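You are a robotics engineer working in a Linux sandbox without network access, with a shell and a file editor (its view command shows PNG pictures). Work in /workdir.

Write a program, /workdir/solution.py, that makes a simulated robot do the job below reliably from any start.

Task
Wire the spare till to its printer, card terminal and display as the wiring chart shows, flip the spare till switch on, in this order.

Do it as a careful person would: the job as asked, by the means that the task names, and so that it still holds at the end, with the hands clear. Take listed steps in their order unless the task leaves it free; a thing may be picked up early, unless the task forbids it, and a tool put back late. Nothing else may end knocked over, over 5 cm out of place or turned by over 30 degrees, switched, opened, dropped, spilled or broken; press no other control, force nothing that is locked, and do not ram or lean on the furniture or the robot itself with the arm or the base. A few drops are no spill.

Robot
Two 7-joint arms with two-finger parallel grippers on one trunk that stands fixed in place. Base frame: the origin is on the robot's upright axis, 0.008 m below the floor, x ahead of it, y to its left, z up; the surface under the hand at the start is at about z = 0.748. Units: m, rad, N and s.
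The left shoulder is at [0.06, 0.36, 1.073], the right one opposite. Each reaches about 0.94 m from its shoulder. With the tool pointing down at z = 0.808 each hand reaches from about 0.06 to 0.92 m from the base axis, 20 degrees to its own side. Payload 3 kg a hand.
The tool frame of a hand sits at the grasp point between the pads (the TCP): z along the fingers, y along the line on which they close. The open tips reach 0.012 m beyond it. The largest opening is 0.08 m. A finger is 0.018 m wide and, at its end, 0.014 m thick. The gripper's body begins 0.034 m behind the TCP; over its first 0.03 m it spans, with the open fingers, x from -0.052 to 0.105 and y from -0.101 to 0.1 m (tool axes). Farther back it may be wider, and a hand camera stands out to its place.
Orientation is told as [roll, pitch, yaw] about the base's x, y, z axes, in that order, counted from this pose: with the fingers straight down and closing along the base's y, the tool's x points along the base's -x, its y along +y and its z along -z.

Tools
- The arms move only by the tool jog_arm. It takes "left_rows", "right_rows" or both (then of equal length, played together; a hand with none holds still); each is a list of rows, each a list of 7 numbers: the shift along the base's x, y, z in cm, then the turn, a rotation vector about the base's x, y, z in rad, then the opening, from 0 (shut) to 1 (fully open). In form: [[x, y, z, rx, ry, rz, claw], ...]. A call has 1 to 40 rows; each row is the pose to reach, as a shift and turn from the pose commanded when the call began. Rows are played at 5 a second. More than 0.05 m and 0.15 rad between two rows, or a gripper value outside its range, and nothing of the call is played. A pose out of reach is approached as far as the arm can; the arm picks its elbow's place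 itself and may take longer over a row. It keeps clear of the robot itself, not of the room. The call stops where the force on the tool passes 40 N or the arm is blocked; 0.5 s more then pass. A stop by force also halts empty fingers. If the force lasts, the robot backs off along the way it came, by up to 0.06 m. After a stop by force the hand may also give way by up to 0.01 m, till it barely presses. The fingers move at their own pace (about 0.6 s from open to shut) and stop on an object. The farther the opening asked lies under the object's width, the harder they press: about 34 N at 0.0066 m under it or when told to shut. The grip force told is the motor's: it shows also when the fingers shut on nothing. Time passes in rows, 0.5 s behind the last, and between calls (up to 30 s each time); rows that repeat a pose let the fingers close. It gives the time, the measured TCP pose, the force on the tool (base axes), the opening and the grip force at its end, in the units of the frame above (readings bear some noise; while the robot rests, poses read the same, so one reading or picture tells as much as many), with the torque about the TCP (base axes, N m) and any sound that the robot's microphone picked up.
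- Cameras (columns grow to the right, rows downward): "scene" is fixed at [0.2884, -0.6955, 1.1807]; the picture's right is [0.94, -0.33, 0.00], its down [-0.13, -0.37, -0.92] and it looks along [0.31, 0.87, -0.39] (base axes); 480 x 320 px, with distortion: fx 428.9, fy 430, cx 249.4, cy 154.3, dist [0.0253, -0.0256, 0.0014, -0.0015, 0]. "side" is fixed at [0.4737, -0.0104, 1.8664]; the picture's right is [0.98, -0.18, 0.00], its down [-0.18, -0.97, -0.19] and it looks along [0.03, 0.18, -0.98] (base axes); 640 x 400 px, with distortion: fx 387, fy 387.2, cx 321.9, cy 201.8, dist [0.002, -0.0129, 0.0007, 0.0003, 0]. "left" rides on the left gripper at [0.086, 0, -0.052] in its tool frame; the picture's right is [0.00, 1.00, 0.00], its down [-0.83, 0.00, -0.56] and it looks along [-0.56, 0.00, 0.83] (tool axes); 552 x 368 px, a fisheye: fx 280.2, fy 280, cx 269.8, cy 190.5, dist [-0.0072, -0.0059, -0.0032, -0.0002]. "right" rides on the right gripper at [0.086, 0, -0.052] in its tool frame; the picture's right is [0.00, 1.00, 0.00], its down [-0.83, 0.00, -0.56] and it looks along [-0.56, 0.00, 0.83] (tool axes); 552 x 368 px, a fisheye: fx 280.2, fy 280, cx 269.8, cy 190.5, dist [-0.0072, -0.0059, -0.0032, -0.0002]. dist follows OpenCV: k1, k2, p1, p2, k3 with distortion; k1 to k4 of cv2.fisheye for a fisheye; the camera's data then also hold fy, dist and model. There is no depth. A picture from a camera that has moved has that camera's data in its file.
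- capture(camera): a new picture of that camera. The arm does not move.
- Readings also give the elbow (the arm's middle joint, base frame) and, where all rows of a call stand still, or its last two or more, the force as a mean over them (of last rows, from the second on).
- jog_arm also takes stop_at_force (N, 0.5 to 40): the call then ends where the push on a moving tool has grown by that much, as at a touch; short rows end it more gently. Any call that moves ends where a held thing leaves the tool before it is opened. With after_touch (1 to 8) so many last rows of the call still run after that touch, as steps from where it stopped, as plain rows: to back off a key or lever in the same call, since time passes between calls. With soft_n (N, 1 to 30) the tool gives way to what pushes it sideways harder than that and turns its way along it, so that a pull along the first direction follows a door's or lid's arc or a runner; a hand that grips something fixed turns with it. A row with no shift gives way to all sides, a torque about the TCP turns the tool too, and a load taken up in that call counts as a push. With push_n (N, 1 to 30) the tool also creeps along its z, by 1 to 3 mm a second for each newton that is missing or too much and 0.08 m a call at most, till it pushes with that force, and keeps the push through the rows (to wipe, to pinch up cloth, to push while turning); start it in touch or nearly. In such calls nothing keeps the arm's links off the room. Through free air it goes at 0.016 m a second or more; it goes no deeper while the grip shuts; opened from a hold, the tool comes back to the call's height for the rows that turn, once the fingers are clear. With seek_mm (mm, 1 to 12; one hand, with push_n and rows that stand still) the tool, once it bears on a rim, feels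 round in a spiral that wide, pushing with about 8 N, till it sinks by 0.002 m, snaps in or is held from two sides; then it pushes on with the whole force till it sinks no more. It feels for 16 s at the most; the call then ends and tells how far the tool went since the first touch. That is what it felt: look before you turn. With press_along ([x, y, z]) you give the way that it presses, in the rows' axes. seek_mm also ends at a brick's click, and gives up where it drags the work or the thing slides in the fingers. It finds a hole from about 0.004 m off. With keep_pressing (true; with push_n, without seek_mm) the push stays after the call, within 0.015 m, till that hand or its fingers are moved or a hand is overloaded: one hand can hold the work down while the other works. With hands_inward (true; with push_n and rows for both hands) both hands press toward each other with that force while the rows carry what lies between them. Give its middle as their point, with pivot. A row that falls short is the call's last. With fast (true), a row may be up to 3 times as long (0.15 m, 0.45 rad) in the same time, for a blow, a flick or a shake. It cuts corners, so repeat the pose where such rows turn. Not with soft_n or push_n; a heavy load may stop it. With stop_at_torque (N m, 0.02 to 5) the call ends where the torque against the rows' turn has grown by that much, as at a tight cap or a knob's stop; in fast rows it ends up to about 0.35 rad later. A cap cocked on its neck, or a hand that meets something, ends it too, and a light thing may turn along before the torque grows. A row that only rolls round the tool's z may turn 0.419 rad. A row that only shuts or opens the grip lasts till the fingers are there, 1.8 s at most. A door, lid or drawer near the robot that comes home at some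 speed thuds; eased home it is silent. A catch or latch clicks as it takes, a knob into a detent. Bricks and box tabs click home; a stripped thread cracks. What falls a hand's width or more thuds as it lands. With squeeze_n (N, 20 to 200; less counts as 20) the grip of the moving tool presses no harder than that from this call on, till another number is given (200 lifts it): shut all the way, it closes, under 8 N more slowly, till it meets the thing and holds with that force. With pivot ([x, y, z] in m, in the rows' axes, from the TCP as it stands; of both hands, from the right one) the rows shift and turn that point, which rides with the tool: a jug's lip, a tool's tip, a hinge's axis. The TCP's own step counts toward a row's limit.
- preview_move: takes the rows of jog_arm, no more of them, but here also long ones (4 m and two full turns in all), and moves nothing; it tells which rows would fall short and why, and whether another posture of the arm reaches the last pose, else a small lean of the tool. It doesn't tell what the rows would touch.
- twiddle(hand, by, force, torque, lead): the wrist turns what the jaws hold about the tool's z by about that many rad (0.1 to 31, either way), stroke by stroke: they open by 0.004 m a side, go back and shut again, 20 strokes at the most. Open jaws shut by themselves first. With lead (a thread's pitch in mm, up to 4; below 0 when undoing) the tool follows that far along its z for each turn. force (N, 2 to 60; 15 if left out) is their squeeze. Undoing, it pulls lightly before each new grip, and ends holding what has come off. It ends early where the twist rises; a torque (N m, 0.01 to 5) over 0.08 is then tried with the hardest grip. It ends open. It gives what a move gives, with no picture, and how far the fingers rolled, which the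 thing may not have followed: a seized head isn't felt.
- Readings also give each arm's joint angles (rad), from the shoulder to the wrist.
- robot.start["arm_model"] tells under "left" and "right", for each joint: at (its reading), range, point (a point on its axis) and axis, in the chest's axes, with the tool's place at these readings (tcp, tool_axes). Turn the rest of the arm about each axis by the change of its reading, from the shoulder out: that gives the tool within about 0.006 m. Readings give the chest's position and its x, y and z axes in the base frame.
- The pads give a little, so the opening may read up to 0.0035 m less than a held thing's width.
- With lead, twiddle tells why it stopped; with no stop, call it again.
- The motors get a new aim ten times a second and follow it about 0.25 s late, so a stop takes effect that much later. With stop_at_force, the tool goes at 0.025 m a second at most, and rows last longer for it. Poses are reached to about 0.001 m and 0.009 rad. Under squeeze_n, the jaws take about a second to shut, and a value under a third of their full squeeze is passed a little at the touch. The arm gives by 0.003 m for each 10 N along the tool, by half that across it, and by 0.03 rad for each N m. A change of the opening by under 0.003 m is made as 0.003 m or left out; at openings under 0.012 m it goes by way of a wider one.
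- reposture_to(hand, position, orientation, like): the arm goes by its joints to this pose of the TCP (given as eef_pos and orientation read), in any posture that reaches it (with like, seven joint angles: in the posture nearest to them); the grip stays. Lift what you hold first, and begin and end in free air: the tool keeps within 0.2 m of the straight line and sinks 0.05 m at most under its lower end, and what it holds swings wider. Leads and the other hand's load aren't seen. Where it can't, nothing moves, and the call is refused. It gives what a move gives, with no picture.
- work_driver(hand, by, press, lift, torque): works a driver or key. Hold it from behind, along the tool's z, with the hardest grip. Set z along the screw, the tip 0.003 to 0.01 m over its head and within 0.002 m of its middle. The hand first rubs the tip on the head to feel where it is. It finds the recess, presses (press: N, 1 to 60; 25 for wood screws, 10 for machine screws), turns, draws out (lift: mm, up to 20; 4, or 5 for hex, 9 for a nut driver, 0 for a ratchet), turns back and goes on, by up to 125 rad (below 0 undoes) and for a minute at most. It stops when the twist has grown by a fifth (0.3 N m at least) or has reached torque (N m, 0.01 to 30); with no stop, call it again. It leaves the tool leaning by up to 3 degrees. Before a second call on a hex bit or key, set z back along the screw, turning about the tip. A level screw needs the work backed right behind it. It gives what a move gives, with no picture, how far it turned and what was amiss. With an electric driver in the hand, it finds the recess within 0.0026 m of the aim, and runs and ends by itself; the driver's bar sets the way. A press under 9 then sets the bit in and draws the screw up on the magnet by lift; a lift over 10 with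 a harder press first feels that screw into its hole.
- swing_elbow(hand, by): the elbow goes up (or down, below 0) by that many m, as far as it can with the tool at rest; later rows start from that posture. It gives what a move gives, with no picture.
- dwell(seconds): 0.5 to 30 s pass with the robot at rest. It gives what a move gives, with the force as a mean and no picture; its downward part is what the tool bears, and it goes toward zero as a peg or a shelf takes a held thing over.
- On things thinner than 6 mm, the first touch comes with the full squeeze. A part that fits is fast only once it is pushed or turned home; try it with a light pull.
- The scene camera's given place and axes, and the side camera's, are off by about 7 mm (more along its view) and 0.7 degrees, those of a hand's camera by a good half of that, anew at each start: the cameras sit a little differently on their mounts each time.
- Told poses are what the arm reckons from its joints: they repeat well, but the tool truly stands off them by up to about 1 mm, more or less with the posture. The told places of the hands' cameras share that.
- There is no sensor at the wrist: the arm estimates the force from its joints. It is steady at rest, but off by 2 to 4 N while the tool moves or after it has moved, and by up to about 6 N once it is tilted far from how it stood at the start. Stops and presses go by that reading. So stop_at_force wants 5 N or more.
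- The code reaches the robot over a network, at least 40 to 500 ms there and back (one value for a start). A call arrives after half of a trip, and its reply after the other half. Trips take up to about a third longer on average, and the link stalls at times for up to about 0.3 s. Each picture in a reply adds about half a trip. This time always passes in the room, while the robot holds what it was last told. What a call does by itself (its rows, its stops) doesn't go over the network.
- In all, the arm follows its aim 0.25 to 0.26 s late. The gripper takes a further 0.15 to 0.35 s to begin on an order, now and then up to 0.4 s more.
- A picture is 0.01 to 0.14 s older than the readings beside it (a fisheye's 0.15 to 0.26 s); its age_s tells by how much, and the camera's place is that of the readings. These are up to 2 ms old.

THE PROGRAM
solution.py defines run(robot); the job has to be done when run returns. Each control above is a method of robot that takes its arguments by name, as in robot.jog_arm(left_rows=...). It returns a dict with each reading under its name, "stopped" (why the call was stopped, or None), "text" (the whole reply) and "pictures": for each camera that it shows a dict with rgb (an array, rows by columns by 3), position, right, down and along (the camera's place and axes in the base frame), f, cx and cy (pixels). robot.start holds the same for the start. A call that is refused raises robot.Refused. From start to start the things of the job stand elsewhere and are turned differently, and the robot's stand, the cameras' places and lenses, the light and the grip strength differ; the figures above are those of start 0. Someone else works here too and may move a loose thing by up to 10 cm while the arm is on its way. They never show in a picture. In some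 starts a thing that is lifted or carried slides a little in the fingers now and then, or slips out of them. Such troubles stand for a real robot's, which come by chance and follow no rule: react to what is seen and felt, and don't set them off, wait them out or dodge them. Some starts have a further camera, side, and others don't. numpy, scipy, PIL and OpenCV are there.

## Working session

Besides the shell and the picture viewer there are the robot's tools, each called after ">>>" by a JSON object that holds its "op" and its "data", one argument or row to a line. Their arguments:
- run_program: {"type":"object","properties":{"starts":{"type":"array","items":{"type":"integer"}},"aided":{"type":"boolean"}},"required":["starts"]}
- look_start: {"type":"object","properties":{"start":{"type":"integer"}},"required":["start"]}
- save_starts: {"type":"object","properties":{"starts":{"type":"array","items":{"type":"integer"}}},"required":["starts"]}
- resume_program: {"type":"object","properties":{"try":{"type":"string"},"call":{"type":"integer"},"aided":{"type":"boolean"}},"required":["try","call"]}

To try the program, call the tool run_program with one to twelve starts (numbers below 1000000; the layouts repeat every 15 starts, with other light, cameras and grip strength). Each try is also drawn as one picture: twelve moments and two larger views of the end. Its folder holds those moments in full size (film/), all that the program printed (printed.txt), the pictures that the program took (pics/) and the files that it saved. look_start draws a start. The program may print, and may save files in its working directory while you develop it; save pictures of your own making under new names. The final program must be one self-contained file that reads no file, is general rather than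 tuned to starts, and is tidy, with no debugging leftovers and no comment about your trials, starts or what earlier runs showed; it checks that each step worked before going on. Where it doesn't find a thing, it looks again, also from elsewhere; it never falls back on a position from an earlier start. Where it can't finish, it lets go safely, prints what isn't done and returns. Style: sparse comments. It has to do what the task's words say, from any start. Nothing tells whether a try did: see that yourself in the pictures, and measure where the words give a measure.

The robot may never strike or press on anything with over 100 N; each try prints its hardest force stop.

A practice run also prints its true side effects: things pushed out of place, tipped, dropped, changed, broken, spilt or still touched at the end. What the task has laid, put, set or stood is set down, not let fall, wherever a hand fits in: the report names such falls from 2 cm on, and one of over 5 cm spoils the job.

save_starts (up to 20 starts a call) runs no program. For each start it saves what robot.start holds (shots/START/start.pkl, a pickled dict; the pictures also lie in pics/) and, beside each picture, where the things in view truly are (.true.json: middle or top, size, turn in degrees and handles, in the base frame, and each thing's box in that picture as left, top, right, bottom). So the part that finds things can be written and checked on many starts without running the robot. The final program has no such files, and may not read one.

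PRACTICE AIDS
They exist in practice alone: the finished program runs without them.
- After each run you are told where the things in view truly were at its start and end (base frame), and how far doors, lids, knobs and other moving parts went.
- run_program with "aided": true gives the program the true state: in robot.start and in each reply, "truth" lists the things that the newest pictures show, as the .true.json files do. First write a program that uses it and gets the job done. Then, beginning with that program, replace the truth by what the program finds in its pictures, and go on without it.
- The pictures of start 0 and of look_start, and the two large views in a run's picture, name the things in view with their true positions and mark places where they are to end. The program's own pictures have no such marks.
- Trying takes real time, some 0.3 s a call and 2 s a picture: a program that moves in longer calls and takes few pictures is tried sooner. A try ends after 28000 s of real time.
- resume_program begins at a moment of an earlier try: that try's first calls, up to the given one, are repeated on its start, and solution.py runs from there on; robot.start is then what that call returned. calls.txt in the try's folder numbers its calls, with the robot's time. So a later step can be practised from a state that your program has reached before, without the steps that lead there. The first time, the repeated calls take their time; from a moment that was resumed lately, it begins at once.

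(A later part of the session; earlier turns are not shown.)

View /workdir/v/a.png

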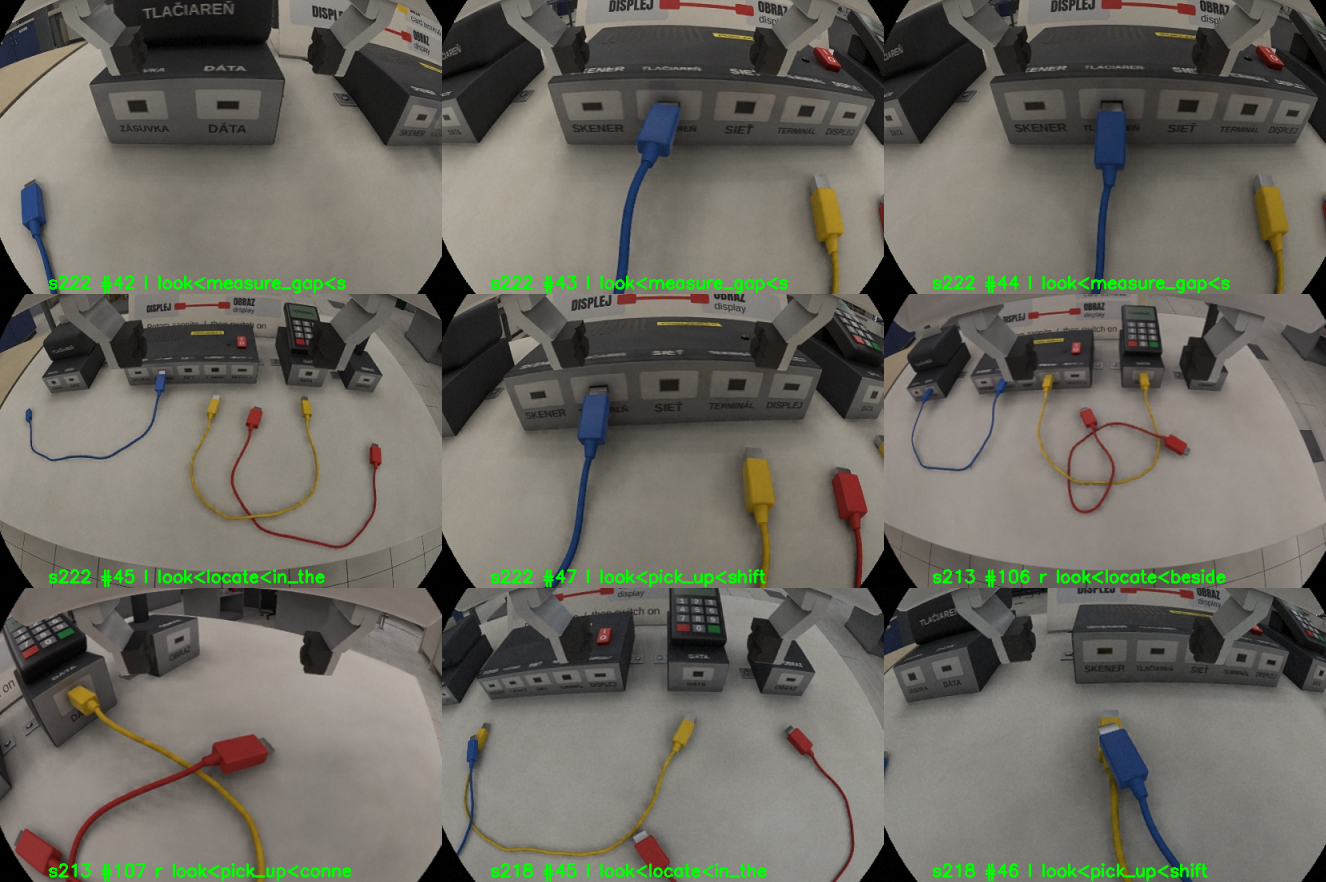

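```bash
cd /workdir && cat mk.sh && wc -l src/*.py && cat src/a_head.py src/b_view.py
```

```text
#!/bin/bash
cd /workdir
if [ "$1" = final ]; then cat src/[a-y]_*.py > solution.py; else cat src/*_*.py > solution.py; fi
python3 -c "import solution" && wc -l solution.py
  144 src/a_head.py
  190 src/b_view.py
  115 src/c_plug.py
  135 src/d_hand.py
   91 src/e_grip.py
  358 src/f_job.py
   73 src/z_debug.py
 1106 total
"""Wires the spare till to its printer, card terminal and display, then switches it on.

The work is planned in the bench frame: its origin lies on the table under the till's
middle socket, x runs into the sockets, y to the left and z up. Each hand finds that
frame with its own camera. Poses are 4 x 4 matrices; a hand that points straight down
and a plug that is ready to go in both have the axes of the bench.
"""

from collections import namedtuple
from itertools import combinations, product

import cv2
import numpy as np
from scipy import ndimage
from scipy.optimize import least_squares
from scipy.spatial import cKDTree
from scipy.spatial.transform import Rotation

Lead = namedtuple("Lead", "device colour width height tip sockets")

# The wiring chart; a socket is named by its place along the row of devices.
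LEADS = (
    Lead("printer", "blue", 0.017, 0.011, 0.009, (0.27, 0.05)),
    Lead("card terminal", "yellow", 0.015, 0.013, 0.013, (-0.05, -0.23)),
    Lead("display", "red", 0.021, 0.012, 0.009, (-0.10, -0.37)),
)
SOCKET_HEIGHT = 0.036
SOCKETS = np.array([(0, y, SOCKET_HEIGHT) for y in (0.33, 0.27, 0.1, 0.05, 0, -0.05, -0.1, -0.23, -0.37)])
DEVICES = np.array([
    [(0, 0.235, 0), (0.17, 0.365, 0.056)],
    [(0.05, 0.235, 0.056), (0.17, 0.365, 0.125)],
    [(0, -0.13, 0), (0.15, 0.13, 0.056)],
    [(0.04, -0.112, 0.056), (0.072, -0.088, 0.069)],
    [(0, -0.27, 0), (0.13, -0.19, 0.056)],
    [(0.025, -0.27, 0.056), (0.15, -0.19, 0.145)],
    [(0, -0.41, 0), (0.08, -0.33, 0.056)],
    [(0.035, -0.385, 0.056), (0.065, -0.355, 0.22)],
    [(0.03, -0.44, 0.22), (0.07, -0.30, 0.285)],
])
ROCKER = np.array([0.055, -0.10, 0.067])
LAMP = np.array([0.055, -0.075, 0.058])
PLUG_LENGTH = 0.034

FULL_OPENING = 0.08
PAD_OUTLINE = np.array([(-7.89, 41.5, -10.21), (-7.89, 49.97, -10.21), (-9.85, 48.87, 5.33),
                        (7.81, 48.02, 6.23), (8.67, 40.13, 5.59), (8.67, 40.13, -1.0)]) / 1000
TILT = 0.25
GRIP_HEIGHT = 0.015
GRIP_BEHIND = 0.004
HOVER_HEIGHT = 0.085


class Setback(Exception):
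    """A step did not work out."""


# Geometry

def frame(position=(0, 0, 0), yaw=0.0, tilt=0.0, roll=0.0):
    pose = np.eye(4)
    pose[:3, :3] = Rotation.from_euler("xyz", [roll, -tilt, yaw]).as_matrix()
    pose[:3, 3] = position
    return pose


def nudge(step):
    pose = frame(step[:3])
    pose[:3, :3] = Rotation.from_rotvec(step[3:]).as_matrix()
    return pose


def shifted(pose, x=0.0, y=0.0, z=0.0):
    return frame((x, y, z)) @ pose


def at_height(pose, z):
    return shifted(pose, z=z - pose[2, 3])


def inverse(pose):
    return np.linalg.inv(pose)


def apply(pose, points):
    return np.asarray(points) @ pose[:3, :3].T + pose[:3, 3]


def heading(pose):
    return np.arctan2(pose[1, 0], pose[0, 0])


def difference(start, end):
    turn = Rotation.from_matrix(end[:3, :3] @ start[:3, :3].T).as_rotvec()
    return end[:3, 3] - start[:3, 3], turn


def between(start, end, share):
    shift, turn = difference(start, end)
    return nudge(np.r_[start[:3, 3] + share * shift, share * turn]) @ shifted(start, *-start[:3, 3])


def norm(vectors):
    return np.linalg.norm(vectors, axis=-1)


def grid(*axes):
    return np.stack(np.meshgrid(*axes, indexing="ij"), -1)


def crosses(origin, points, boxes):
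    """Tells which of the lines from origin to the points run through one of the boxes."""
    hit = np.zeros(points.shape[:-1], bool)
    for low, high in boxes:
        a, b = (low - origin) / (points - origin + 1e-9), (high - origin) / (points - origin + 1e-9)
        enter, leave = np.minimum(a, b).max(-1), np.maximum(a, b).min(-1)
        hit |= (enter < leave) & (enter < 1) & (leave > 0)
    return hit


def plug_size(lead):
    return np.array([PLUG_LENGTH, lead.width, lead.height])


def plug_body(lead, radius=0.002):
    ways = np.array([way for way in product((0, 0.5, 1), repeat=3) if max(way) == 1])
    corner = plug_size(lead) / 2 - radius + radius * ways / norm(ways)[:, None]
    return np.vstack([corner * signs for signs in product((-1, 1), repeat=3)])


def plug_tail(near, far, length):
    """A cone behind the plug's body, with these radii at its ends."""
    return np.array([(-PLUG_LENGTH / 2 - back, radius * np.cos(a), radius * np.sin(a))
                     for back, radius in ((0, near), (length, far)) for a in np.arange(8) * np.pi / 4])


def obstacles(wired, length):
    """The devices' boxes, and boxes of this length round the plugs that are in."""
    return np.array([*DEVICES, *([(-length, y - 0.013, 0.027), (0, y + 0.013, 0.045)] for y in wired)])


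def seat(socket):
    return frame((-PLUG_LENGTH / 2, socket, SOCKET_HEIGHT))


# Pictures

class View:
    """A picture of a hand's fisheye camera, with the poses at which it was taken."""

    def __init__(self, picture, hand):
        self.focal = np.array([picture["f"], picture["fy"]])
        self.centre = np.array([picture["cx"], picture["cy"]])
        self.distortion = np.r_[np.asarray(picture["dist"])[::-1], 1]
        self.told = frame(picture["position"])
        axes = np.array([picture["right"], picture["down"], picture["along"]]).T
        self.told[:3, :3] = Rotation.from_matrix(axes).as_matrix()
        self.mount = inverse(hand.told) @ self.told
        self.camera = inverse(hand.bench) @ self.told @ nudge(hand.camera_error)
        self.hand = self.camera @ inverse(hand.mount @ nudge(hand.camera_error))
        self.opening = hand.width

        rgb = np.asarray(picture["rgb"], np.float32)
        lit = rgb[rgb.min(2) > 30]
        self.rgb = rgb / np.median(lit / lit.mean(1, keepdims=True), axis=0)
        self.grey = self.rgb.mean(2)
        r, g, b = cv2.split(cv2.GaussianBlur(self.rgb, (0, 0), 0.7))
        self.tint = {"blue": b - r, "yellow": g - b, "red": r - g}
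        purity = {
            "blue": (b - r - 4) / (b + 1) * (b - g > 0.3 * (b - r)),
            "yellow": (g - b - 4) / (g + 1) * (g - b > r - g) * (r > 0.95 * g),
            "red": (r - g - 4) / (r + 1) * (abs(g - b) < 0.4 * (r - g)),
        }
        self.mask = {colour: image > 0.4 for colour, image in purity.items()}
        self.traces = {colour: image > 0.22 for colour, image in purity.items()}

    def lens(self, points):
        radius = norm(points[..., :2]) + 1e-12
        angle = np.arctan2(radius, points[..., 2])
        bent = angle * np.polyval(self.distortion, np.minimum(angle ** 2, 2))
        return points[..., :2] * (bent / radius)[..., None] * self.focal + self.centre

    def project(self, points):
        return self.lens(apply(inverse(self.camera), points))

    def rays(self, pixels):
        flat = (pixels - self.centre) / self.focal
        angle = bent = norm(flat)[..., None] + 1e-12
        for _ in range(5):
            angle = bent / np.polyval(self.distortion, angle ** 2)
        return np.concatenate([flat * np.sin(angle) / bent, np.cos(angle)], -1) @ self.camera[:3, :3].T

    def on_plane(self, pixels, level, axis=2):
        rays = self.rays(pixels)
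        return self.camera[:3, 3] + rays * abs((level - self.camera[axis, 3]) / rays[..., axis, None])

    def sample(self, image, points):
        return pick(image, self.project(points))

    def foreign(self, lead):
        return np.any([mask for colour, mask in self.traces.items() if colour != lead.colour], axis=0)

    def hidden(self, points, boxes=()):
        """Tells which points lie outside the picture, behind the hand or behind the boxes."""
        pixels = self.project(points)
        outside = ((pixels < 2) | (pixels > np.array(self.grey.shape[::-1]) - 3)).any(-1)
        outside |= norm((pixels - self.centre) / self.focal) > 1.0
        half = self.opening / 2
        finger = np.array([[(-0.01, half, -0.012), (0.01, half + 0.015, 0.008)],
                           [(-0.012, half + 0.004, 0.008), (0.012, half + 0.04, 0.034)],
                           [(-0.04, 0, 0.034), (0.03, 0.1, 0.06)]])
        to_hand = inverse(self.hand)
        eye = self.camera[:3, 3]
        behind_hand = crosses(apply(to_hand, eye), apply(to_hand, points), [*finger, *(finger * (1, -1, 1))])
        return outside | behind_hand | crosses(eye, points, boxes)


def pick(image, pixels):
    return ndimage.map_coordinates(np.asarray(image, np.float32), [pixels[..., 1], pixels[..., 0]], order=1)


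def grown(mask, radius):
    disc = cv2.getStructuringElement(cv2.MORPH_ELLIPSE, (2 * radius + 1,) * 2)
    return cv2.dilate(mask.astype(np.uint8), disc) > 0


def find_edges(image, pixels, normals, reach):
    """Moves each pixel along its normal to where the image rises most steeply."""
    steps = np.arange(-reach - 2, reach + 2.1, 0.25)
    profiles = pick(image, pixels[:, None] + normals[:, None] * steps[:, None])
    slopes = ndimage.gaussian_filter1d(profiles, 3, axis=1, order=1)
    best = slopes[:, 8:-8].argmax(1) + 8
    before, peak, after = (slopes[np.arange(len(best)), best + k] for k in (-1, 0, 1))
    fine = np.clip(0.5 * (before - after) / (before - 2 * peak + after - 1e-9), -1, 1)
    return pixels + normals * (steps[best] + 0.25 * fine)[:, None]


def find_holes(view):
    """Middles of the dark, boxy blobs that have an even, lighter rim."""
    grey = cv2.GaussianBlur(view.grey, (0, 0), 0.7)
    surround = cv2.morphologyEx(grey, cv2.MORPH_CLOSE, np.ones((31, 31), np.uint8))
    _, labels, stats, _ = cv2.connectedComponentsWithStats((grey < 0.62 * surround).astype(np.uint8))
    holes = []
    for label, (x, y, w, h, area) in enumerate(stats):
        if not 15 <= area <= 1500 or min(x, y, grey.shape[1] - x - w, grey.shape[0] - y - h) < 6:
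            continue
        window = np.s_[y - 6:y + h + 6, x - 6:x + w + 6]
        blob, patch = labels[window] == label, grey[window]
        away = ndimage.distance_transform_edt(~blob)
        rim = patch[(away > 2) & (away <= 4)]
        sides = np.add(cv2.minAreaRect(np.argwhere(blob).astype(np.float32))[1], 1)
        boxy = area > 0.7 * sides.prod()
        dark = patch[blob].min() < 0.5 * rim.mean() and np.ptp(view.rgb[window][blob].mean(0)) < 25
        if boxy and dark and rim.std() < 0.08 * rim.mean():
            depth = np.clip((rim.mean() - patch) / (rim.mean() - np.median(patch[blob])), 0, 1)
            row, column = ndimage.center_of_mass(depth * (away <= 2))
            holes.append((x - 6 + column, y - 6 + row))
    return np.reshape(holes, (-1, 2))


# Calibration

def measure_pads(view, mount):
    """Finds the open pads' outline. Gives the camera's error, and its misfit as a function."""
    shares = np.linspace(0.25, 0.75, 5)[:, None]
    points = np.vstack([a + (b - a) * shares for a, b in zip(PAD_OUTLINE, PAD_OUTLINE[1:])])
    ahead = points + 0.01 * np.repeat(np.diff(PAD_OUTLINE, axis=0), len(shares), axis=0)
    side = np.repeat([1, -1], len(points))[:, None]
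    points, ahead = (apply(inverse(mount), np.vstack([p, p * (1, -1, 1)])) for p in (points, ahead))
    normals = (view.lens(ahead) - view.lens(points))[:, ::-1] * (1, -1) * side
    normals /= norm(normals)[:, None]

    light = np.minimum(view.rgb.max(2), 0.6 * np.median(view.grey))
    shifts = grid(np.arange(-14, 15), np.arange(-14, 15), np.arange(-18, 19, 2)).reshape(-1, 1, 3) / 1000
    pixels = view.lens(points - shifts)
    contrast = (pick(light, pixels + 3 * normals) - pick(light, pixels - 3 * normals)).mean(1)
    if contrast.max() < 0.15 * np.median(view.grey):
        raise Setback("the finger pads are not plain in the picture")
    error = np.r_[shifts[contrast.argmax(), 0], 0, 0, 0]

    def outline(error):
        return view.lens(apply(inverse(nudge(error)), points))

    def misfit(error):
        return np.r_[((outline(error) - edges) * normals).sum(1), error / 0.02]

    for reach in (4, 2, 2):
        edges = find_edges(cv2.GaussianBlur(view.grey, (0, 0), 0.5), outline(error), normals, reach)
        error = least_squares(misfit, error, loss="soft_l1", f_scale=0.3, x_scale=0.01).x
    return error, misfit


def guess_bench(view):
    """Matches the holes in one view to the row of sockets; gives the count and the bench."""
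    holes = find_holes(view)
    holes = holes[view.rays(holes)[:, 2] < -0.1]
    holes = holes[np.argsort(-view.on_plane(holes, 0)[:, 1])]
    eye = view.camera[:3, 3]
    best = (0, None)
    for a, b in combinations(view.on_plane(holes, eye[2] - 1) - eye, 2):
        yaw = np.arctan2(b[0] - a[0], a[1] - b[1])
        for first, second in combinations(SOCKETS, 2):
            place = eye + a * norm(first - second) / norm(a - b)
            if abs(yaw) < 0.7 and 0.7 < place[2] < 0.85:
                bench = frame(place, yaw) @ frame(-first)
                misses = norm(view.project(apply(bench, SOCKETS))[:, None] - holes).min(1)
                count = np.clip(1 - (misses / 5) ** 2, 0, 1).sum()
                if count > best[0]:
                    best = (count, bench)
    return best


def calibrate(views, bench, error, pad_misfit):
    """Fits the bench and the camera's error to the pads and to the sockets in all views."""
    def sockets_in(view, state):
        camera = view.told @ nudge(state[:6])
        return view.lens(apply(inverse(camera) @ frame(state[6:9], state[9]), SOCKETS))

    def misfit(state):
        misses = [(sockets_in(view, state)[which] - holes).ravel() for view, which, holes in matches]
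        return np.concatenate([pad_misfit(state[:6]), *misses])

    state = np.r_[error, bench[:3, 3], heading(bench)]
    sightings = [(view, find_holes(view)) for view in views]
    for gate in (20, 5, 2):
        matches = []
        for view, holes in sightings:
            misses, nearest = cKDTree(holes).query(sockets_in(view, state))
            matches.append((view, misses < gate, holes[nearest[misses < gate]]))
        state = least_squares(misfit, state, loss="soft_l1", f_scale=0.3, x_scale=0.01).x
    if np.count_nonzero(sum(which.astype(int) for _, which, _ in matches) >= 2) < 5:
        raise Setback("the views of the sockets do not agree")
    return frame(state[6:9], state[9]), state[:6]
```

```bash
cd /workdir && cat src/c_plug.py src/d_hand.py
```

```text
# Plugs

def silhouette(points, size):
    image = np.zeros((size, size), np.uint8)
    corners = cv2.convexHull(np.round(points[:, ::-1] * 8).astype(np.int32))
    return cv2.fillConvexPoly(image, corners, 1, shift=3)


def match_plug(view, lead, place, boxes):
    """Tries every heading of a plug that lies near place; gives the best score and pose."""
    cell, half, slack = 0.0007, 56, 24
    steps = np.arange(-half - slack, half + slack + 1) * cell
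    points = place + grid(steps, steps, [0])[:, :, 0]
    evidence = 2 * view.sample(view.mask[lead.colour], points) - 1
    evidence[view.sample(view.foreign(lead), points) > 0.3] = 0
    evidence[view.hidden(points, boxes)] = 0
    eye = view.camera[:3, 3] - place

    def shadow(shape, yaw):
        shape = apply(frame(yaw=yaw), shape)
        flat = eye + (shape - eye) * eye[2] / (eye[2] - shape[:, 2:])
        return silhouette(flat[:, :2] / cell + half, 2 * half + 1)

    shapes = plug_body(lead), plug_tail(0.004, 0.002, 0.014)
    best = (-1, None)
    for yaw in np.radians(np.arange(-180, 180, 4)):
        body, tail = (shadow(shape, yaw) for shape in shapes)
        rim = grown(body, 6) > (body | tail)
        weights = sum(share * part / max(part.sum(), 40)
                      for share, part in ((0.5, body), (0.1, tail > body), (-0.4, rim)))
        _, score, _, (j, i) = cv2.minMaxLoc(cv2.matchTemplate(evidence, weights.astype(np.float32), cv2.TM_CCORR))
        if score > best[0]:
            best = (score, frame(points[i + half, j + half], yaw))
    return best


def find_plugs(view, lead, wired, near=None):
    """The poses of this lead's plugs that lie on the table, the plainest first."""
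    boxes = np.maximum(obstacles(wired, 0.03), (-1, -1, lead.height))
    own = view.mask[lead.colour]
    closed = cv2.morphologyEx(own.astype(np.uint8), cv2.MORPH_CLOSE, np.ones((21, 21), np.uint8))
    bridged = own | (grown(view.foreign(lead), 2) & grown(closed, 3))
    places = view.on_plane(np.argwhere(bridged)[:, ::-1], lead.height / 2)
    girth = ndimage.distance_transform_edt(bridged)[bridged] * norm(places - view.camera[:3, 3]) / view.focal[0]
    likely = (girth > 0.0042) & (places[:, 0] > -0.45) & (places[:, 0] < 0.13) & (abs(places[:, 1]) < 0.65)
    if near is not None:
        likely &= norm(places - near[:3, 3]) < 0.035
    places = places[likely][np.argsort(-girth[likely])]
    places = places[~view.hidden(places, boxes)]
    matches = []
    while len(places) and len(matches) < 12:
        score, pose = match_plug(view, lead, places[0], boxes)
        matches.append((score, pose))
        places = places[(norm(places - places[0]) > 0.015) & (norm(places - pose[:3, 3]) > 0.035 * score)]
    return distinct(pose for score, pose in sorted(matches, key=lambda match: -match[0]) if score > 0.5)


def distinct(plugs):
    kept = []
    for plug in plugs:
        if all(norm(difference(plug, other)[0]) > 0.025 for other in kept):
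            kept.append(plug)
    return kept


def lies_on(view, upper, lower):
    """Where two leads cross, the lower one is seen cut into more pieces."""
    def pieces(lead, other):
        labels, _ = ndimage.label(view.traces[lead.colour], np.ones((3, 3)))
        touching = np.unique(labels[grown(view.traces[other.colour], 6) & on_table])
        return sum(np.count_nonzero(labels == label) > 40 for label in touching if label)

    rows, columns = view.grey.shape
    on_table = view.on_plane(grid(np.arange(rows), np.arange(columns))[..., ::-1], 0)[..., 0] < 0
    return pieces(lower, upper) > pieces(upper, lower)


def fit_plug(view, lead, guess, slack, held):
    """Fits the body's outline to its colour's edges; gives the pose and the share that fits.

    slack is the doubt about the guess: three shifts and three turns in the plug's own axes.
    """
    body = plug_body(lead)
    own = view.mask[lead.colour]
    foreign = grown(view.foreign(lead), 3)

    def misses(step):
        return ((view.project(apply(guess @ nudge(step), points)) - edges) * normals).sum(1)[plain]

    step = np.zeros(6)
    for reach in (16, 8, 4, 2, 2):
        pose = guess @ nudge(step)
        hull = cv2.convexHull(view.project(apply(pose, body)).astype(np.float32), returnPoints=False)[:, 0]
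        loop = body[np.r_[hull, hull[0]]]
        sides = np.diff(view.project(apply(pose, loop)), axis=0)
        along = np.r_[0, np.cumsum(norm(sides))]
        marks = np.arange(1, along[-1], 2)
        points = np.stack([np.interp(marks, along, axis) for axis in loop.T], 1)
        normals = (sides[:, ::-1] * (1, -1) / norm(sides)[:, None])[np.searchsorted(along, marks) - 1]
        pixels = view.project(apply(pose, points))

        tail = cv2.convexHull(view.project(apply(pose, plug_tail(0.005, 0.005, 0.014))).astype(np.float32))
        free = np.array([cv2.pointPolygonTest(tail, tuple(pixel), False) < 0 for pixel in pixels])
        if held:
            free &= (abs(normals[:, 0]) < 0.3) | (apply(inverse(view.hand) @ pose, points)[:, 0] < -0.002)
        edges = find_edges(-view.tint[lead.colour], pixels, normals, reach)
        inside, outside = (pick(view.tint[lead.colour], edges + way * 4 * normals) for way in (-1, 1))
        plain = free & (pick(own, edges - 4 * normals) > 0.5) & (outside < 0.4 * inside) & (pick(foreign, edges) == 0)
        if plain.sum() < 8:
            return guess, 0.0
        step = least_squares(lambda step: np.r_[misses(step) / reach, 0.5 * step / slack], step,
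                             loss="soft_l1", f_scale=0.25, x_scale=slack).x
    return guess @ nudge(step), np.count_nonzero(abs(misses(step)) < 1.2) / free.sum()


# Hands

def hand_clears(pose, opening, wired=(), margin=0.004):
    """Tells whether a hand at this pose keeps off the devices and their plugs."""
    half = opening / 2
    sections = [(-0.012, -0.009, 0.009, half + 0.012), (0.01, -0.009, 0.009, half + 0.02),
                (0.025, -0.012, 0.012, half + 0.035), (0.034, -0.105, 0.019, 0.1),
                (0.064, -0.105, 0.04, 0.1), (0.1, -0.105, 0.05, 0.1),
                (0.15, -0.06, 0.06, 0.06), (0.2, -0.06, 0.06, 0.06), (0.25, -0.06, 0.06, 0.06)]
    points = apply(pose, [grid(np.linspace(back, front, 16), np.linspace(-side, side, 21), [z])
                          for z, back, front, side in sections]).reshape(-1, 1, 3)
    boxes = obstacles(wired, 0.046)
    return not ((points > boxes[:, 0] - margin) & (points < boxes[:, 1] + margin)).all(2).any()


def way_clears(start, end):
    shares = np.linspace(0, 1, 5 + int(norm(difference(start, end)[0]) / 0.02))[1:-1]
    return all(hand_clears(between(start, end, share), FULL_OPENING, margin=0.008) for share in shares)


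class Hand:
    def __init__(self, robot, side, sounds):
        self.robot, self.side, self.sounds = robot, side, sounds
        self.outward = 1 if side == "left" else -1
        self.bench, self.mount, self.camera_error = np.eye(4), np.eye(4), np.zeros(6)
        self.opening = FULL_OPENING
        self.read(robot.start)
        self.aim = self.told

    def read(self, reply):
        roll, pitch, yaw = reply[f"{self.side}_orientation"]
        self.told = frame(reply[f"{self.side}_eef_pos"], yaw, -pitch, roll)
        self.width = reply[f"{self.side}_gripper_width"]
        self.listen(reply)

    def listen(self, reply):
        for line in reply["text"].splitlines():
            if line.startswith("heard"):
                self.sounds.update(word for word in ("snap", "pop", "click") if word in line)

    @property
    def pose(self):
        return inverse(self.bench) @ self.told

    @property
    def holding(self):
        return self.opening == 0 and self.width > 0.0015

    def check_grip(self):
        if not self.holding:
            raise Setback("the plug has slipped out of the fingers")

    def stretch(self, pose):
        """How much of the arm's reach a pose takes."""
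        told = self.bench @ pose
        x, y, _ = apply(told, (0, 0, 0.2)) - (0.06, 0.36 * self.outward, 0)
        twist = self.outward * (heading(told) - np.arctan2(y, x))
        return np.hypot(x, y) / 0.79 + (twist > 1.85) + (abs(heading(pose)) > 2.6)

    def move(self, target=None, opening=None, pace=0.04, rest=0, **options):
        """Goes straight to the target, by pace per row; tells whether nothing stopped it."""
        if opening is not None:
            self.opening = min(opening, FULL_OPENING)
        aim = self.aim if target is None else self.bench @ target
        shift, turn = difference(self.aim, aim)
        count = int(np.clip(np.ceil(max(norm(shift) / pace, norm(turn) / 0.12)), 1, 40 - rest))
        rows = [np.r_[100 * shift * share, turn * share, self.opening / FULL_OPENING].tolist()
                for share in np.minimum(np.arange(1, count + rest + 1) / count, 1)]
        reply = self.robot.jog_arm(**{f"{self.side}_rows": rows}, **options)
        self.read(reply)
        arrived = not reply["stopped"] and norm(difference(aim, self.told)[0]) < 0.003
        self.aim = between(aim, self.told, 0.3) if arrived else self.told
        return not reply["stopped"]

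    def feel(self, target, force=8):
        return self.move(target, pace=0.005, stop_at_force=force)

    def lower(self, target):
        """Goes down to a target near the table, the last bit slowly."""
        return self.feel(shifted(target, z=0.005)) and self.move(target, pace=0.001, stop_at_force=7)

    def settle(self, target):
        for _ in range(3):
            shift, turn = difference(self.pose, target)
            if norm(shift * (0.3, 1, 1)) < 0.0006 and norm(turn) < 0.015:
                return
            self.move(target, pace=0.005, rest=1, stop_at_force=10)

    def travel(self, target, opening=FULL_OPENING, rest=2):
        """Takes the empty hand to the target through the air, round the devices."""
        stops = [target]
        if not way_clears(self.pose, target):
            stops[:0] = [shifted(pose, x=min(0, -0.13 - pose[0, 3])) for pose in (self.pose, target)]
        for stop in stops:
            if not self.move(stop, opening, rest=rest if stop is target else 0):
                raise Setback(f"the {self.side} hand was stopped on its way")

    def park(self):
        self.travel(inverse(self.bench) @ frame((0.42, 0.46 * self.outward, 1.1)))

    def capture(self):
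        reply = self.robot.capture(camera=self.side)
        self.listen(reply)
        return View(reply["pictures"][self.side], self)

    def look(self, pose):
        self.travel(pose)
        return self.capture()

    def realign(self, view, socket):
        """Shifts the bench to where this view shows the socket's hole."""
        offsets = view.on_plane(find_holes(view), 0, axis=0) - (0, socket, SOCKET_HEIGHT)
        for offset in offsets[norm(offsets) < 0.006][:1]:
            self.bench = self.bench @ frame(offset)

    def survey(self, aside):
        """Finds the bench, and how the camera truly sits on the hand."""
        self.bench = np.eye(4)
        view = self.look(frame((0.54, (0.3 + aside) * self.outward, 0.91), tilt=-0.4))
        self.mount = view.mount
        self.camera_error, pad_misfit = measure_pads(view, self.mount)
        for x, y in ((0.6, 0.12), (0.6, 0), (0.6, 0.28), (0.54, -0.12), (0.64, 0.05)):
            count, bench = guess_bench(self.look(frame((x, (y + aside) * self.outward, 0.9), tilt=0.4)))
            if count > 5.2:
                break
        else:
            raise Setback("the row of sockets was not found")
        self.bench = bench
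        middle = 0.04 * self.outward + aside / 4
        outer = [y for y in (0.29, -0.23, -0.35) if y * self.outward > 0]
        poses = [frame((-0.095, middle + 0.03, 0.085), -0.5, 0.3), frame((-0.095, middle - 0.05, 0.085), 0.5, 0.3),
                 frame((-0.055, middle, 0.085)), *(frame((-0.055, y, 0.08), tilt=0.45) for y in [middle, *outer])]
        self.bench, self.camera_error = calibrate([self.look(pose) for pose in poses], bench, self.camera_error, pad_misfit)
```

```bash
cd /workdir && cat src/e_grip.py src/f_job.py
```

```text
# Grips

def grip_on(plug, behind=GRIP_BEHIND):
    x, y, _ = apply(plug, (-behind, 0, 0))
    return frame((x, y, GRIP_HEIGHT), heading(plug), TILT)


def usual_hold(lead):
    """The pose of a well gripped plug in the hand."""
    plug = frame((0, 0, lead.height / 2))
    return inverse(grip_on(plug)) @ plug


def hover_over(hand, plug):
    """A pose from which the hand's camera has the plug close before it."""
    x, y, _ = apply(plug, (-0.01, 0, 0))
    for rise, share, back in product((0, 0.04, 0.09), (1, 0.5, 0), (0, 0.03, 0.07)):
        pose = frame((x - back, y, HOVER_HEIGHT + rise), share * np.clip(heading(plug), -1, 1), TILT)
        if hand.stretch(pose) < 1 and hand_clears(pose, FULL_OPENING, margin=0.012):
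            return pose
    raise Setback("there is no room over the plug")


def cables_near(plug, lead, views):
    """The points round the plug that have another lead's colour in all views that show them."""
    local = grid(np.arange(-76, 30, 2), np.arange(-44, 45, 2), np.arange(-4, 40, 2)).reshape(-1, 3) / 1000
    points = apply(plug, local)
    box = [(-plug_size(lead) / 2, plug_size(lead) / 2)]
    votes, vetoes = np.zeros((2, len(points)), int)
    for view in views:
        shown = ~view.hidden(points) & ~crosses(apply(inverse(plug), view.camera[:3, 3]), local, box)
        coloured = view.sample(view.foreign(lead), points) > 0.5
        votes += shown & coloured
        vetoes += shown & ~coloured
    return points[(votes >= min(2, len(views))) & (vetoes == 0)]


def grip_places(view, lead, plug):
    """Cost, pose and thickness of places on the plug and along its cable.

    Those far behind the plug's middle only serve to draw it out into the open.
    """
    for behind, cost in ((GRIP_BEHIND, 0), (0.008, 0.06), (0, 0.06), (0.011, 0.2), (0.018, 0.7), (0.027, 0.75)):
        place = plug @ frame((-behind, 0, 0))
        yield cost, place, lead.width
    piece = np.linspace((0, 0, 0), (-0.014, 0, 0), 8)
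    for cost in (0.8, 0.9, 1.0, 1.1):
        place = max((at_height(place, 0.003) @ frame(yaw=bend) for bend in np.linspace(-0.7, 0.7, 29)),
                    key=lambda pose: view.sample(view.tint[lead.colour], apply(pose, piece)).sum()) @ frame(piece[-1])
        yield cost, place, 0.01


def plan_grip(hand, lead, plug, views, wired, tried):
    """Picks the grip that best avoids other leads and failed grips; gives cost, pose and opening."""
    cables = cables_near(plug, lead, views)
    caution = (1, 1, 0.3)[len(tried) % 3]
    choices = []
    for (cost, place, thickness), askew, play in product(grip_places(views[0], lead, plug),
                                                         (0, 0.25, -0.25, 0.5, -0.5), (0.007, 0.0035)):
        pose = grip_on(place @ frame(yaw=askew), behind=0)
        half = thickness / 2 / np.cos(askew) + 0.01 * abs(np.tan(askew)) + play
        way_down = (shifted(pose, z=z) for z in (0, 0.015, 0.03, 0.06))
        if hand.stretch(pose) > 1 or not all(hand_clears(stop, 2 * half, wired) for stop in way_down):
            continue
        x, y, z = abs(apply(inverse(frame(at_height(pose, 0)[:3, 3], heading(pose))), cables)).T
        overlap = np.clip(np.minimum(0.013 - x, half + 0.014 - y) / 0.005, 0, 1.6) * np.where(z < 0.018, 1, 0.6)
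        cost += askew ** 2 + 25 * (0.007 - play) + caution * overlap.max(initial=0)
        cost += sum(0.4 for other in tried if norm(difference(other, pose)[0]) < 0.012)
        choices.append((cost, pose, 2 * half))
    if not choices:
        raise Setback("the plug lies where the hand can't grip it")
    return min(choices, key=lambda choice: choice[0])


def free_spot(hand, lead, goal, view):
    """A place before the devices, near goal, where a plug can lie clear of the other leads."""
    room = grid(np.arange(-24, 31, 3), np.arange(-42, 43, 2), (3, 12)) / 1000
    weights = np.clip((0.044 - abs(room[..., 1])) / 0.02, 0, 1)
    foreign = view.foreign(lead).astype(np.float32)
    fences = np.array([socket for other in LEADS[:LEADS.index(lead)] for socket in other.sockets])

    def cost(spot):
        crowding = 5 * (view.sample(foreign, spot + room) * weights).mean()
        crowding += 3 * (0.065 - abs(fences - spot[1])).max(initial=0)
        too_far = 20 * max(0, hand.stretch(grip_on(frame(spot))) - 0.98)
        return abs(spot[1] - goal) + 0.7 * abs(spot[0]) + crowding + too_far

    spots = grid(np.arange(-0.19, -0.06, 0.015), goal + np.arange(-0.3, 0.301, 0.01), [0]).reshape(-1, 3)
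    return frame(min(spots, key=cost))


# The job

class Job:
    def __init__(self, robot):
        self.robot = robot
        self.sounds = set()
        self.hands = [Hand(robot, side, self.sounds) for side in ("right", "left")]
        self.hand = self.hands[1]
        self.wired = []
        self.switched_on = False
        self.overviews, self.located, self.tried = [], {}, []
        self.shifts_left = {lead: 12 for lead in LEADS}

    def do(self):
        for hand in self.hands:
            self.use(hand)
            self.persist(3, lambda attempt: hand.survey((0, 0.06, -0.06)[attempt]))
        for _ in range(45):
            due = [lead for lead in LEADS if self.open_sockets(lead)]
            if due and "pop" not in self.sounds:
                self.tried = []
                self.persist(12, lambda attempt: self.advance(due[0], attempt))
            elif self.persist(3, self.wiring_holds):
                self.persist(4, self.switch_on)
                return

    def persist(self, times, step):
        for attempt in range(times):
            try:
                return step(attempt)
            except (Setback, self.robot.Refused) as trouble:
                print(f"Attempt {attempt + 1}: {trouble}")
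                self.let_go()
        raise Setback("a step failed again and again")

    def open_sockets(self, lead):
        return [socket for socket in lead.sockets if socket not in self.wired]

    def heard(self, sound):
        was_heard = sound in self.sounds
        self.sounds.discard(sound)
        return was_heard

    def use(self, hand):
        if hand is not self.hand:
            self.hand.park()
            self.hand = hand
        return hand

    def hand_for(self, *poses):
        """The hand that best reaches these poses, above all the first."""
        def effort(hand):
            stretches = [hand.stretch(pose) for pose in poses]
            return max(*stretches, 0.94) + 3 * (stretches[0] > 0.99) + 0.01 * (hand is not self.hand)

        return self.use(min(self.hands, key=effort))

    def hand_to_carry(self, plug, target):
        return self.hand_for(grip_on(frame(plug[:3, 3])), grip_on(plug), target)

    def advance(self, lead, attempt):
        """Clears the way for this lead by one move, or else plugs in one of its ends."""
        for socket in self.open_sockets(lead):
            if attempt and self.secure(lead, socket, doubtful=True):
                self.wired.append(socket)
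                return
        self.overviews, self.located = [], {}
        errand = self.shifts_left[lead] and (self.in_the_way(lead) or self.beside_device(lead))
        if errand:
            self.shifts_left[lead] -= 1
            self.shift(*errand)
        else:
            self.connect(lead, self.first_end(lead))

    def locate(self, lead):
        """The lead's loose plugs by their sockets; the left plug belongs to the left socket."""
        sockets = self.open_sockets(lead)
        if lead in self.located or not sockets:
            return self.located.get(lead, {})
        plugs = distinct(plug for view in self.overviews for plug in find_plugs(view, lead, self.wired))
        for x, y, z in ((-0.24, 0.07, 0.25), (-0.2, 0.2, 0.22), (-0.2, -0.1, 0.22), (-0.36, 0, 0.25),
                        (-0.13, 0.13, 0.18), (-0.13, -0.05, 0.18), (-0.26, 0.35, 0.25), (-0.26, -0.25, 0.25)):
            if len(plugs) >= len(sockets):
                break
            pose = frame((x, np.mean(sockets) + y, z))
            self.overviews.append(self.hand_for(pose).look(pose))
            plugs = distinct(find_plugs(self.overviews[-1], lead, self.wired) + plugs)
        plugs = sorted(plugs[:len(sockets)], key=lambda plug: -plug[1, 3])
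        if len(plugs) == 1:
            sockets.sort(key=lambda socket: abs(socket - plugs[0][1, 3]))
        self.located[lead] = dict(zip(sockets, plugs))
        return self.located[lead]

    def first_end(self, lead):
        """The socket whose wiring least stretches or folds the lead."""
        def strain(socket):
            return sum(norm(((-0.02, socket) - plug[:2, 3]) * np.sign(socket - end) - (0, 0.26))
                       for end, plug in plugs.items() if end != socket)

        plugs = self.locate(lead)
        if not plugs:
            raise Setback(f"no loose {lead.colour} plug is in sight")
        return min(plugs, key=strain)

    def beside_device(self, lead):
        """A move for the lead's second plug, if wiring the first could drag it against a device."""
        for socket, plug in self.locate(lead).items():
            if socket != self.first_end(lead) and plug[0, 3] > -0.03:
                return lead, socket, 0.6 * plug[1, 3] + 0.4 * socket
        return None

    def in_the_way(self, lead):
        """A move for a later plug that this lead, once wired, would fence off from its socket."""
        for other in LEADS[LEADS.index(lead) + 1:][:1]:
            for socket, plug in self.locate(other).items():
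                cut_off = any((plug[1, 3] - fence) * np.sign(socket - fence) < 0.042 for fence in self.open_sockets(lead))
                under_loop = min(lead.sockets) < socket < max(lead.sockets) and plug[0, 3] < -0.125
                if cut_off or under_loop:
                    return self.first_move(other, socket, socket)
        return None

    def first_move(self, lead, socket, goal, uppermost=False):
        """Which plug has to go where, so that this one can get to goal without a tangle."""
        plugs = self.locate(lead)
        start = plugs[socket][1, 3]
        way = np.sign(goal - start)
        for other in () if uppermost else LEADS:
            for end, plug in self.locate(other).items():
                if other is not lead and min(start, goal) < plug[1, 3] < max(start, goal):
                    pose = frame((-0.22, (start + plug[1, 3]) / 2, 0.11), tilt=-0.25)
                    if lies_on(self.hand_for(pose).look(pose), other, lead):
                        return self.first_move(other, end, start - 0.08 * way, uppermost=True)
        for end, plug in plugs.items():
            span = (plug[1, 3] - start) * way
            if 0 < span < abs(goal - start) + 0.11:
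                if span < 0.29:
                    return self.first_move(lead, end, start + way * min(0.37, abs(goal - start) + 0.18), uppermost)
                goal = plug[1, 3] - 0.11 * way
        return lead, socket, goal

    def shift(self, lead, socket, goal):
        plug = self.locate(lead)[socket]
        self.hand_to_carry(plug, grip_on(frame((-0.07, goal, 0))))
        hold = self.pick_up(lead, plug)
        self.lay_down(lead, goal, hold)

    def connect(self, lead, socket):
        plug = self.locate(lead)[socket]
        seated = seat(socket) @ inverse(usual_hold(lead))
        hand = self.hand_to_carry(plug, seated)
        hold = self.pick_up(lead, plug)
        try:
            hold, _ = self.check_hold(lead, hold)
            if hand.stretch(seated) > 1:
                raise Setback("the plug has to change hands")
            self.carry(shifted(seat(socket), x=-lead.tip - 0.03, z=-0.007) @ inverse(hold))
            self.insert(lead, socket, hold)
        except Setback:
            if hand.holding:
                self.lay_down(lead, socket, hold)
            raise
        self.wired.append(socket)
        self.release(lead)

    def sight(self, view, lead, plug):
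        found = find_plugs(view, lead, self.wired, near=plug)
        if not found:
            raise Setback(f"the {lead.colour} plug is not where it was seen")
        return found[0]

    def pick_up(self, lead, plug):
        """Looks at the plug from close by, grips and lifts it; gives its likely pose in the hand."""
        hand = self.hand
        views = [hand.look(hover_over(hand, plug))]
        plug = self.sight(views[0], lead, plug)
        cost, pose, opening = plan_grip(hand, lead, plug, views, self.wired, self.tried)
        if cost > 0:
            views += [hand.look(hover_over(hand, plug @ frame((side * 0.02, side * 0.05, 0)))) for side in (-1, 1)]
            _, pose, opening = plan_grip(hand, lead, plug, views, self.wired, self.tried)
        self.tried.append(pose)
        hand.travel(at_height(pose, HOVER_HEIGHT), opening, rest=0)
        hand.move(at_height(pose, 0.058), pace=0.015, rest=1)
        shift, turn = difference(plug, self.sight(hand.capture(), lead, plug))
        if abs(shift @ plug[:3, 1]) > 0.003 or norm(shift) > 0.008 or norm(turn) > 0.2:
            raise Setback(f"the {lead.colour} plug has moved")
        if not hand.lower(pose):
            hand.move(pose, pace=0.002, stop_at_force=10)
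        if hand.pose[2, 3] > GRIP_HEIGHT + 0.007:
            self.slide_aside()
            raise Setback("something is under the fingers")
        hand.move(opening=0, rest=2)
        if not hand.holding:
            raise Setback(f"the fingers missed the {lead.colour} plug")
        behind = norm((plug - pose)[:2, 3])
        hold = usual_hold(lead) @ frame((behind - GRIP_BEHIND, 0, GRIP_HEIGHT - hand.pose[2, 3]))
        hand.move(shifted(hand.pose, z=0.012), pace=0.006, rest=1)
        return hold

    def slide_aside(self):
        """A finger that has come down on another loose plug slides it away as the hand opens."""
        hand = self.hand
        if hand.pose[2, 3] < 0.031 and hand_clears(hand.pose, FULL_OPENING, self.wired):
            hand.move(rest=2, push_n=5)
            hand.move(opening=FULL_OPENING, rest=4, push_n=5)

    def lay_down(self, lead, goal, hold):
        hand = self.hand
        view = min(self.overviews, key=lambda view: abs(view.camera[1, 3] - goal))
        self.back_out()
        self.carry(at_height(grip_on(free_spot(hand, lead, goal, view), hold[0, 3]), 0.034))
        self.let_go()

    def check_hold(self, lead, hold):
        """Measures how the plug sits in the fingers; gives that pose and the view."""
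        hand = self.hand
        hand.check_grip()
        if not -0.0019 < hand.width - lead.width < 0.0008:
            raise Setback(f"the fingers don't hold the {lead.colour} plug by its sides")
        view = hand.capture()
        slack = np.array([0.004, 0.001, 0.003, 0.02, 0.1, 0.02])
        plug, share = fit_plug(view, lead, view.hand @ hold, slack, held=True)
        hold = inverse(view.hand) @ plug
        shift, turn = difference(np.eye(4), inverse(usual_hold(lead)) @ hold)
        if share < 0.4 or not -0.007 < shift[0] < 0.01 or shift[2] < -0.004 or norm(turn) > 0.15:
            raise Setback(f"the {lead.colour} plug sits badly in the fingers")
        return hold, view

    def carry(self, target):
        """Takes the held plug to the target, low; where the lead catches, it goes back."""
        hand = self.hand
        start = hand.pose
        low, high = sorted((start[1, 3], target[1, 3]))
        if any(low - 0.02 < socket < high + 0.02 for socket in self.wired):
            limit, height = -0.115, 0.046
        else:
            limit, height = -0.055, max(target[2, 3], 0.036)
        stops = [start, *(shifted(pose, x=limit - pose[0, 3]) for pose in (start, target) if pose[0, 3] > limit)]
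        for stop in [*(at_height(stop, height) for stop in stops), target]:
            arrived = any(hand.holding and hand.move(stop, pace=0.02, stop_at_force=force) for force in (9, 7))
            hand.check_grip()
            if not arrived:
                hand.move(at_height(start, height), pace=0.02, stop_at_force=15)
                self.let_go()
                raise Setback("the lead is caught")

    def insert(self, lead, socket, hold):
        hand = self.hand
        hand.move(rest=1)
        hold, view = self.check_hold(lead, hold)
        hand.realign(view, socket)
        home = seat(socket)
        before = shifted(home, x=-lead.tip - 0.004)
        hand.settle(before @ inverse(hold))
        hold, _ = self.check_hold(lead, hold)
        hand.settle(before @ inverse(hold))

        self.heard("snap")
        target = shifted(home, x=0.016) @ inverse(hold)
        hand.move(target, pace=0.002, stop_at_force=28)
        if self.heard("snap"):
            return
        hand.check_grip()
        gap = (home - hand.pose @ hold)[0, 3]
        if gap > lead.tip - 0.003:
            hand.settle(before @ inverse(hold))
            hand.move(rest=4, push_n=28, seek_mm=3, press_along=hand.bench[:3, 0].tolist())
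        if "snap" not in self.sounds:
            hand.move(shifted(hand.pose, x=0.022), pace=0.002, stop_at_force=34)
        if not self.heard("snap"):
            raise Setback(f"the {lead.colour} plug did not snap home")

    def back_out(self):
        """Draws a held plug clear of the sockets."""
        hand = self.hand
        if hand.pose[0, 3] > -0.045 and hand.pose[2, 3] > 0.035:
            hand.feel(shifted(hand.pose, x=-0.03), force=32)

    def release(self, lead):
        hand = self.hand
        hand.move(opening=lead.width + 0.012, rest=2)
        hand.feel(shifted(hand.pose, x=-0.01, z=0.016))
        hand.feel(at_height(shifted(hand.pose, x=-0.04), HOVER_HEIGHT))

    def let_go(self):
        """Sets down what the hand holds, and lifts the hand clear."""
        hand = self.hand
        if hand.opening == 0 and hand.pose[2, 3] < 0.065:
            if hand.holding:
                self.back_out()
                hand.lower(at_height(hand.pose, GRIP_HEIGHT))
            hand.move(opening=hand.width + 0.014, rest=2)
        if hand.pose[2, 3] < HOVER_HEIGHT + 0.01:
            hand.move(at_height(hand.pose, HOVER_HEIGHT + 0.02), pace=0.01)

    def wiring_holds(self, attempt):
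        doubtful = self.heard("pop") or attempt > 0
        self.wired = [socket for lead in LEADS for socket in lead.sockets
                      if socket in self.wired and self.secure(lead, socket, doubtful)]
        return not any(map(self.open_sockets, LEADS)) and "pop" not in self.sounds

    def secure(self, lead, socket, doubtful):
        """Tells whether a plug is home in this socket; one that may be loose is pressed in first."""
        def measure_gap():
            pose = frame((-0.025, socket, HOVER_HEIGHT), tilt=TILT)
            view = self.hand_for(pose).look(pose)
            slack = np.array([0.005, 0.0005, 0.0003, 0.01, 0.01, 0.01])
            plug, share = fit_plug(view, lead, shifted(seat(socket), x=-0.003), slack, held=False)
            return (seat(socket) - plug)[0, 3] if share > 0.35 else np.inf

        gap = measure_gap()
        if gap < lead.tip + 0.003 and (doubtful or gap > 0.0015):
            self.press_home(lead, socket, max(gap, 0))
            gap = measure_gap()
        return gap < 0.003

    def press_home(self, lead, socket, gap):
        hand = self.hand
        pose = shifted(seat(socket), x=-gap) @ inverse(usual_hold(lead))
        hand.travel(at_height(pose, HOVER_HEIGHT), lead.width + 0.012)
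        hand.feel(pose)
        hand.settle(pose)
        hand.move(opening=0, rest=2)
        hand.move(shifted(hand.pose, x=gap + 0.014), pace=0.002, stop_at_force=32)
        self.release(lead)

    def switch_on(self, attempt):
        """Presses the rocker's far half with the heel of the shut fingertips."""
        heel = frame((0.009, 0, 0.012))
        touch = frame(ROCKER + (0.011, 0, 0), -0.2, 0.45) @ heel
        over = shifted(touch, x=-0.02, z=0.05)
        hand = self.hand_for(touch)

        def lamp():
            view = hand.look(over)
            return view.sample(view.rgb[..., 1], LAMP + grid(*[(-0.002, 0, 0.002)] * 2, [0])).mean()

        unlit = min(lamp(), 90)
        hand.move(shifted(touch, z=0.025), opening=0, rest=2)
        hand.settle(shifted(touch, z=0.01))
        hand.move(shifted(touch, z=-0.03), pace=0.002, stop_at_force=min(12 + 9 * attempt, 34))
        hand.move(shifted(touch, z=0.025), pace=0.01)
        if lamp() < 1.5 * unlit + 20:
            raise Setback("the till's lamp has not come on")
        self.switched_on = True

    def undone(self):
        steps = [f"the {lead.device} is not wired" for lead in LEADS if self.open_sockets(lead)]
        return steps + ([] if self.switched_on else ["the till is not switched on"])


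def run(robot):
    job = Job(robot)
    for step in (job.do, job.let_go, lambda: job.hand.park()):
        try:
            step()
        except (Setback, robot.Refused) as trouble:
            print(f"Stopped: {trouble}")
    print("Not done: " + "; ".join(job.undone()) if job.undone() else "The till is wired and switched on.")
```

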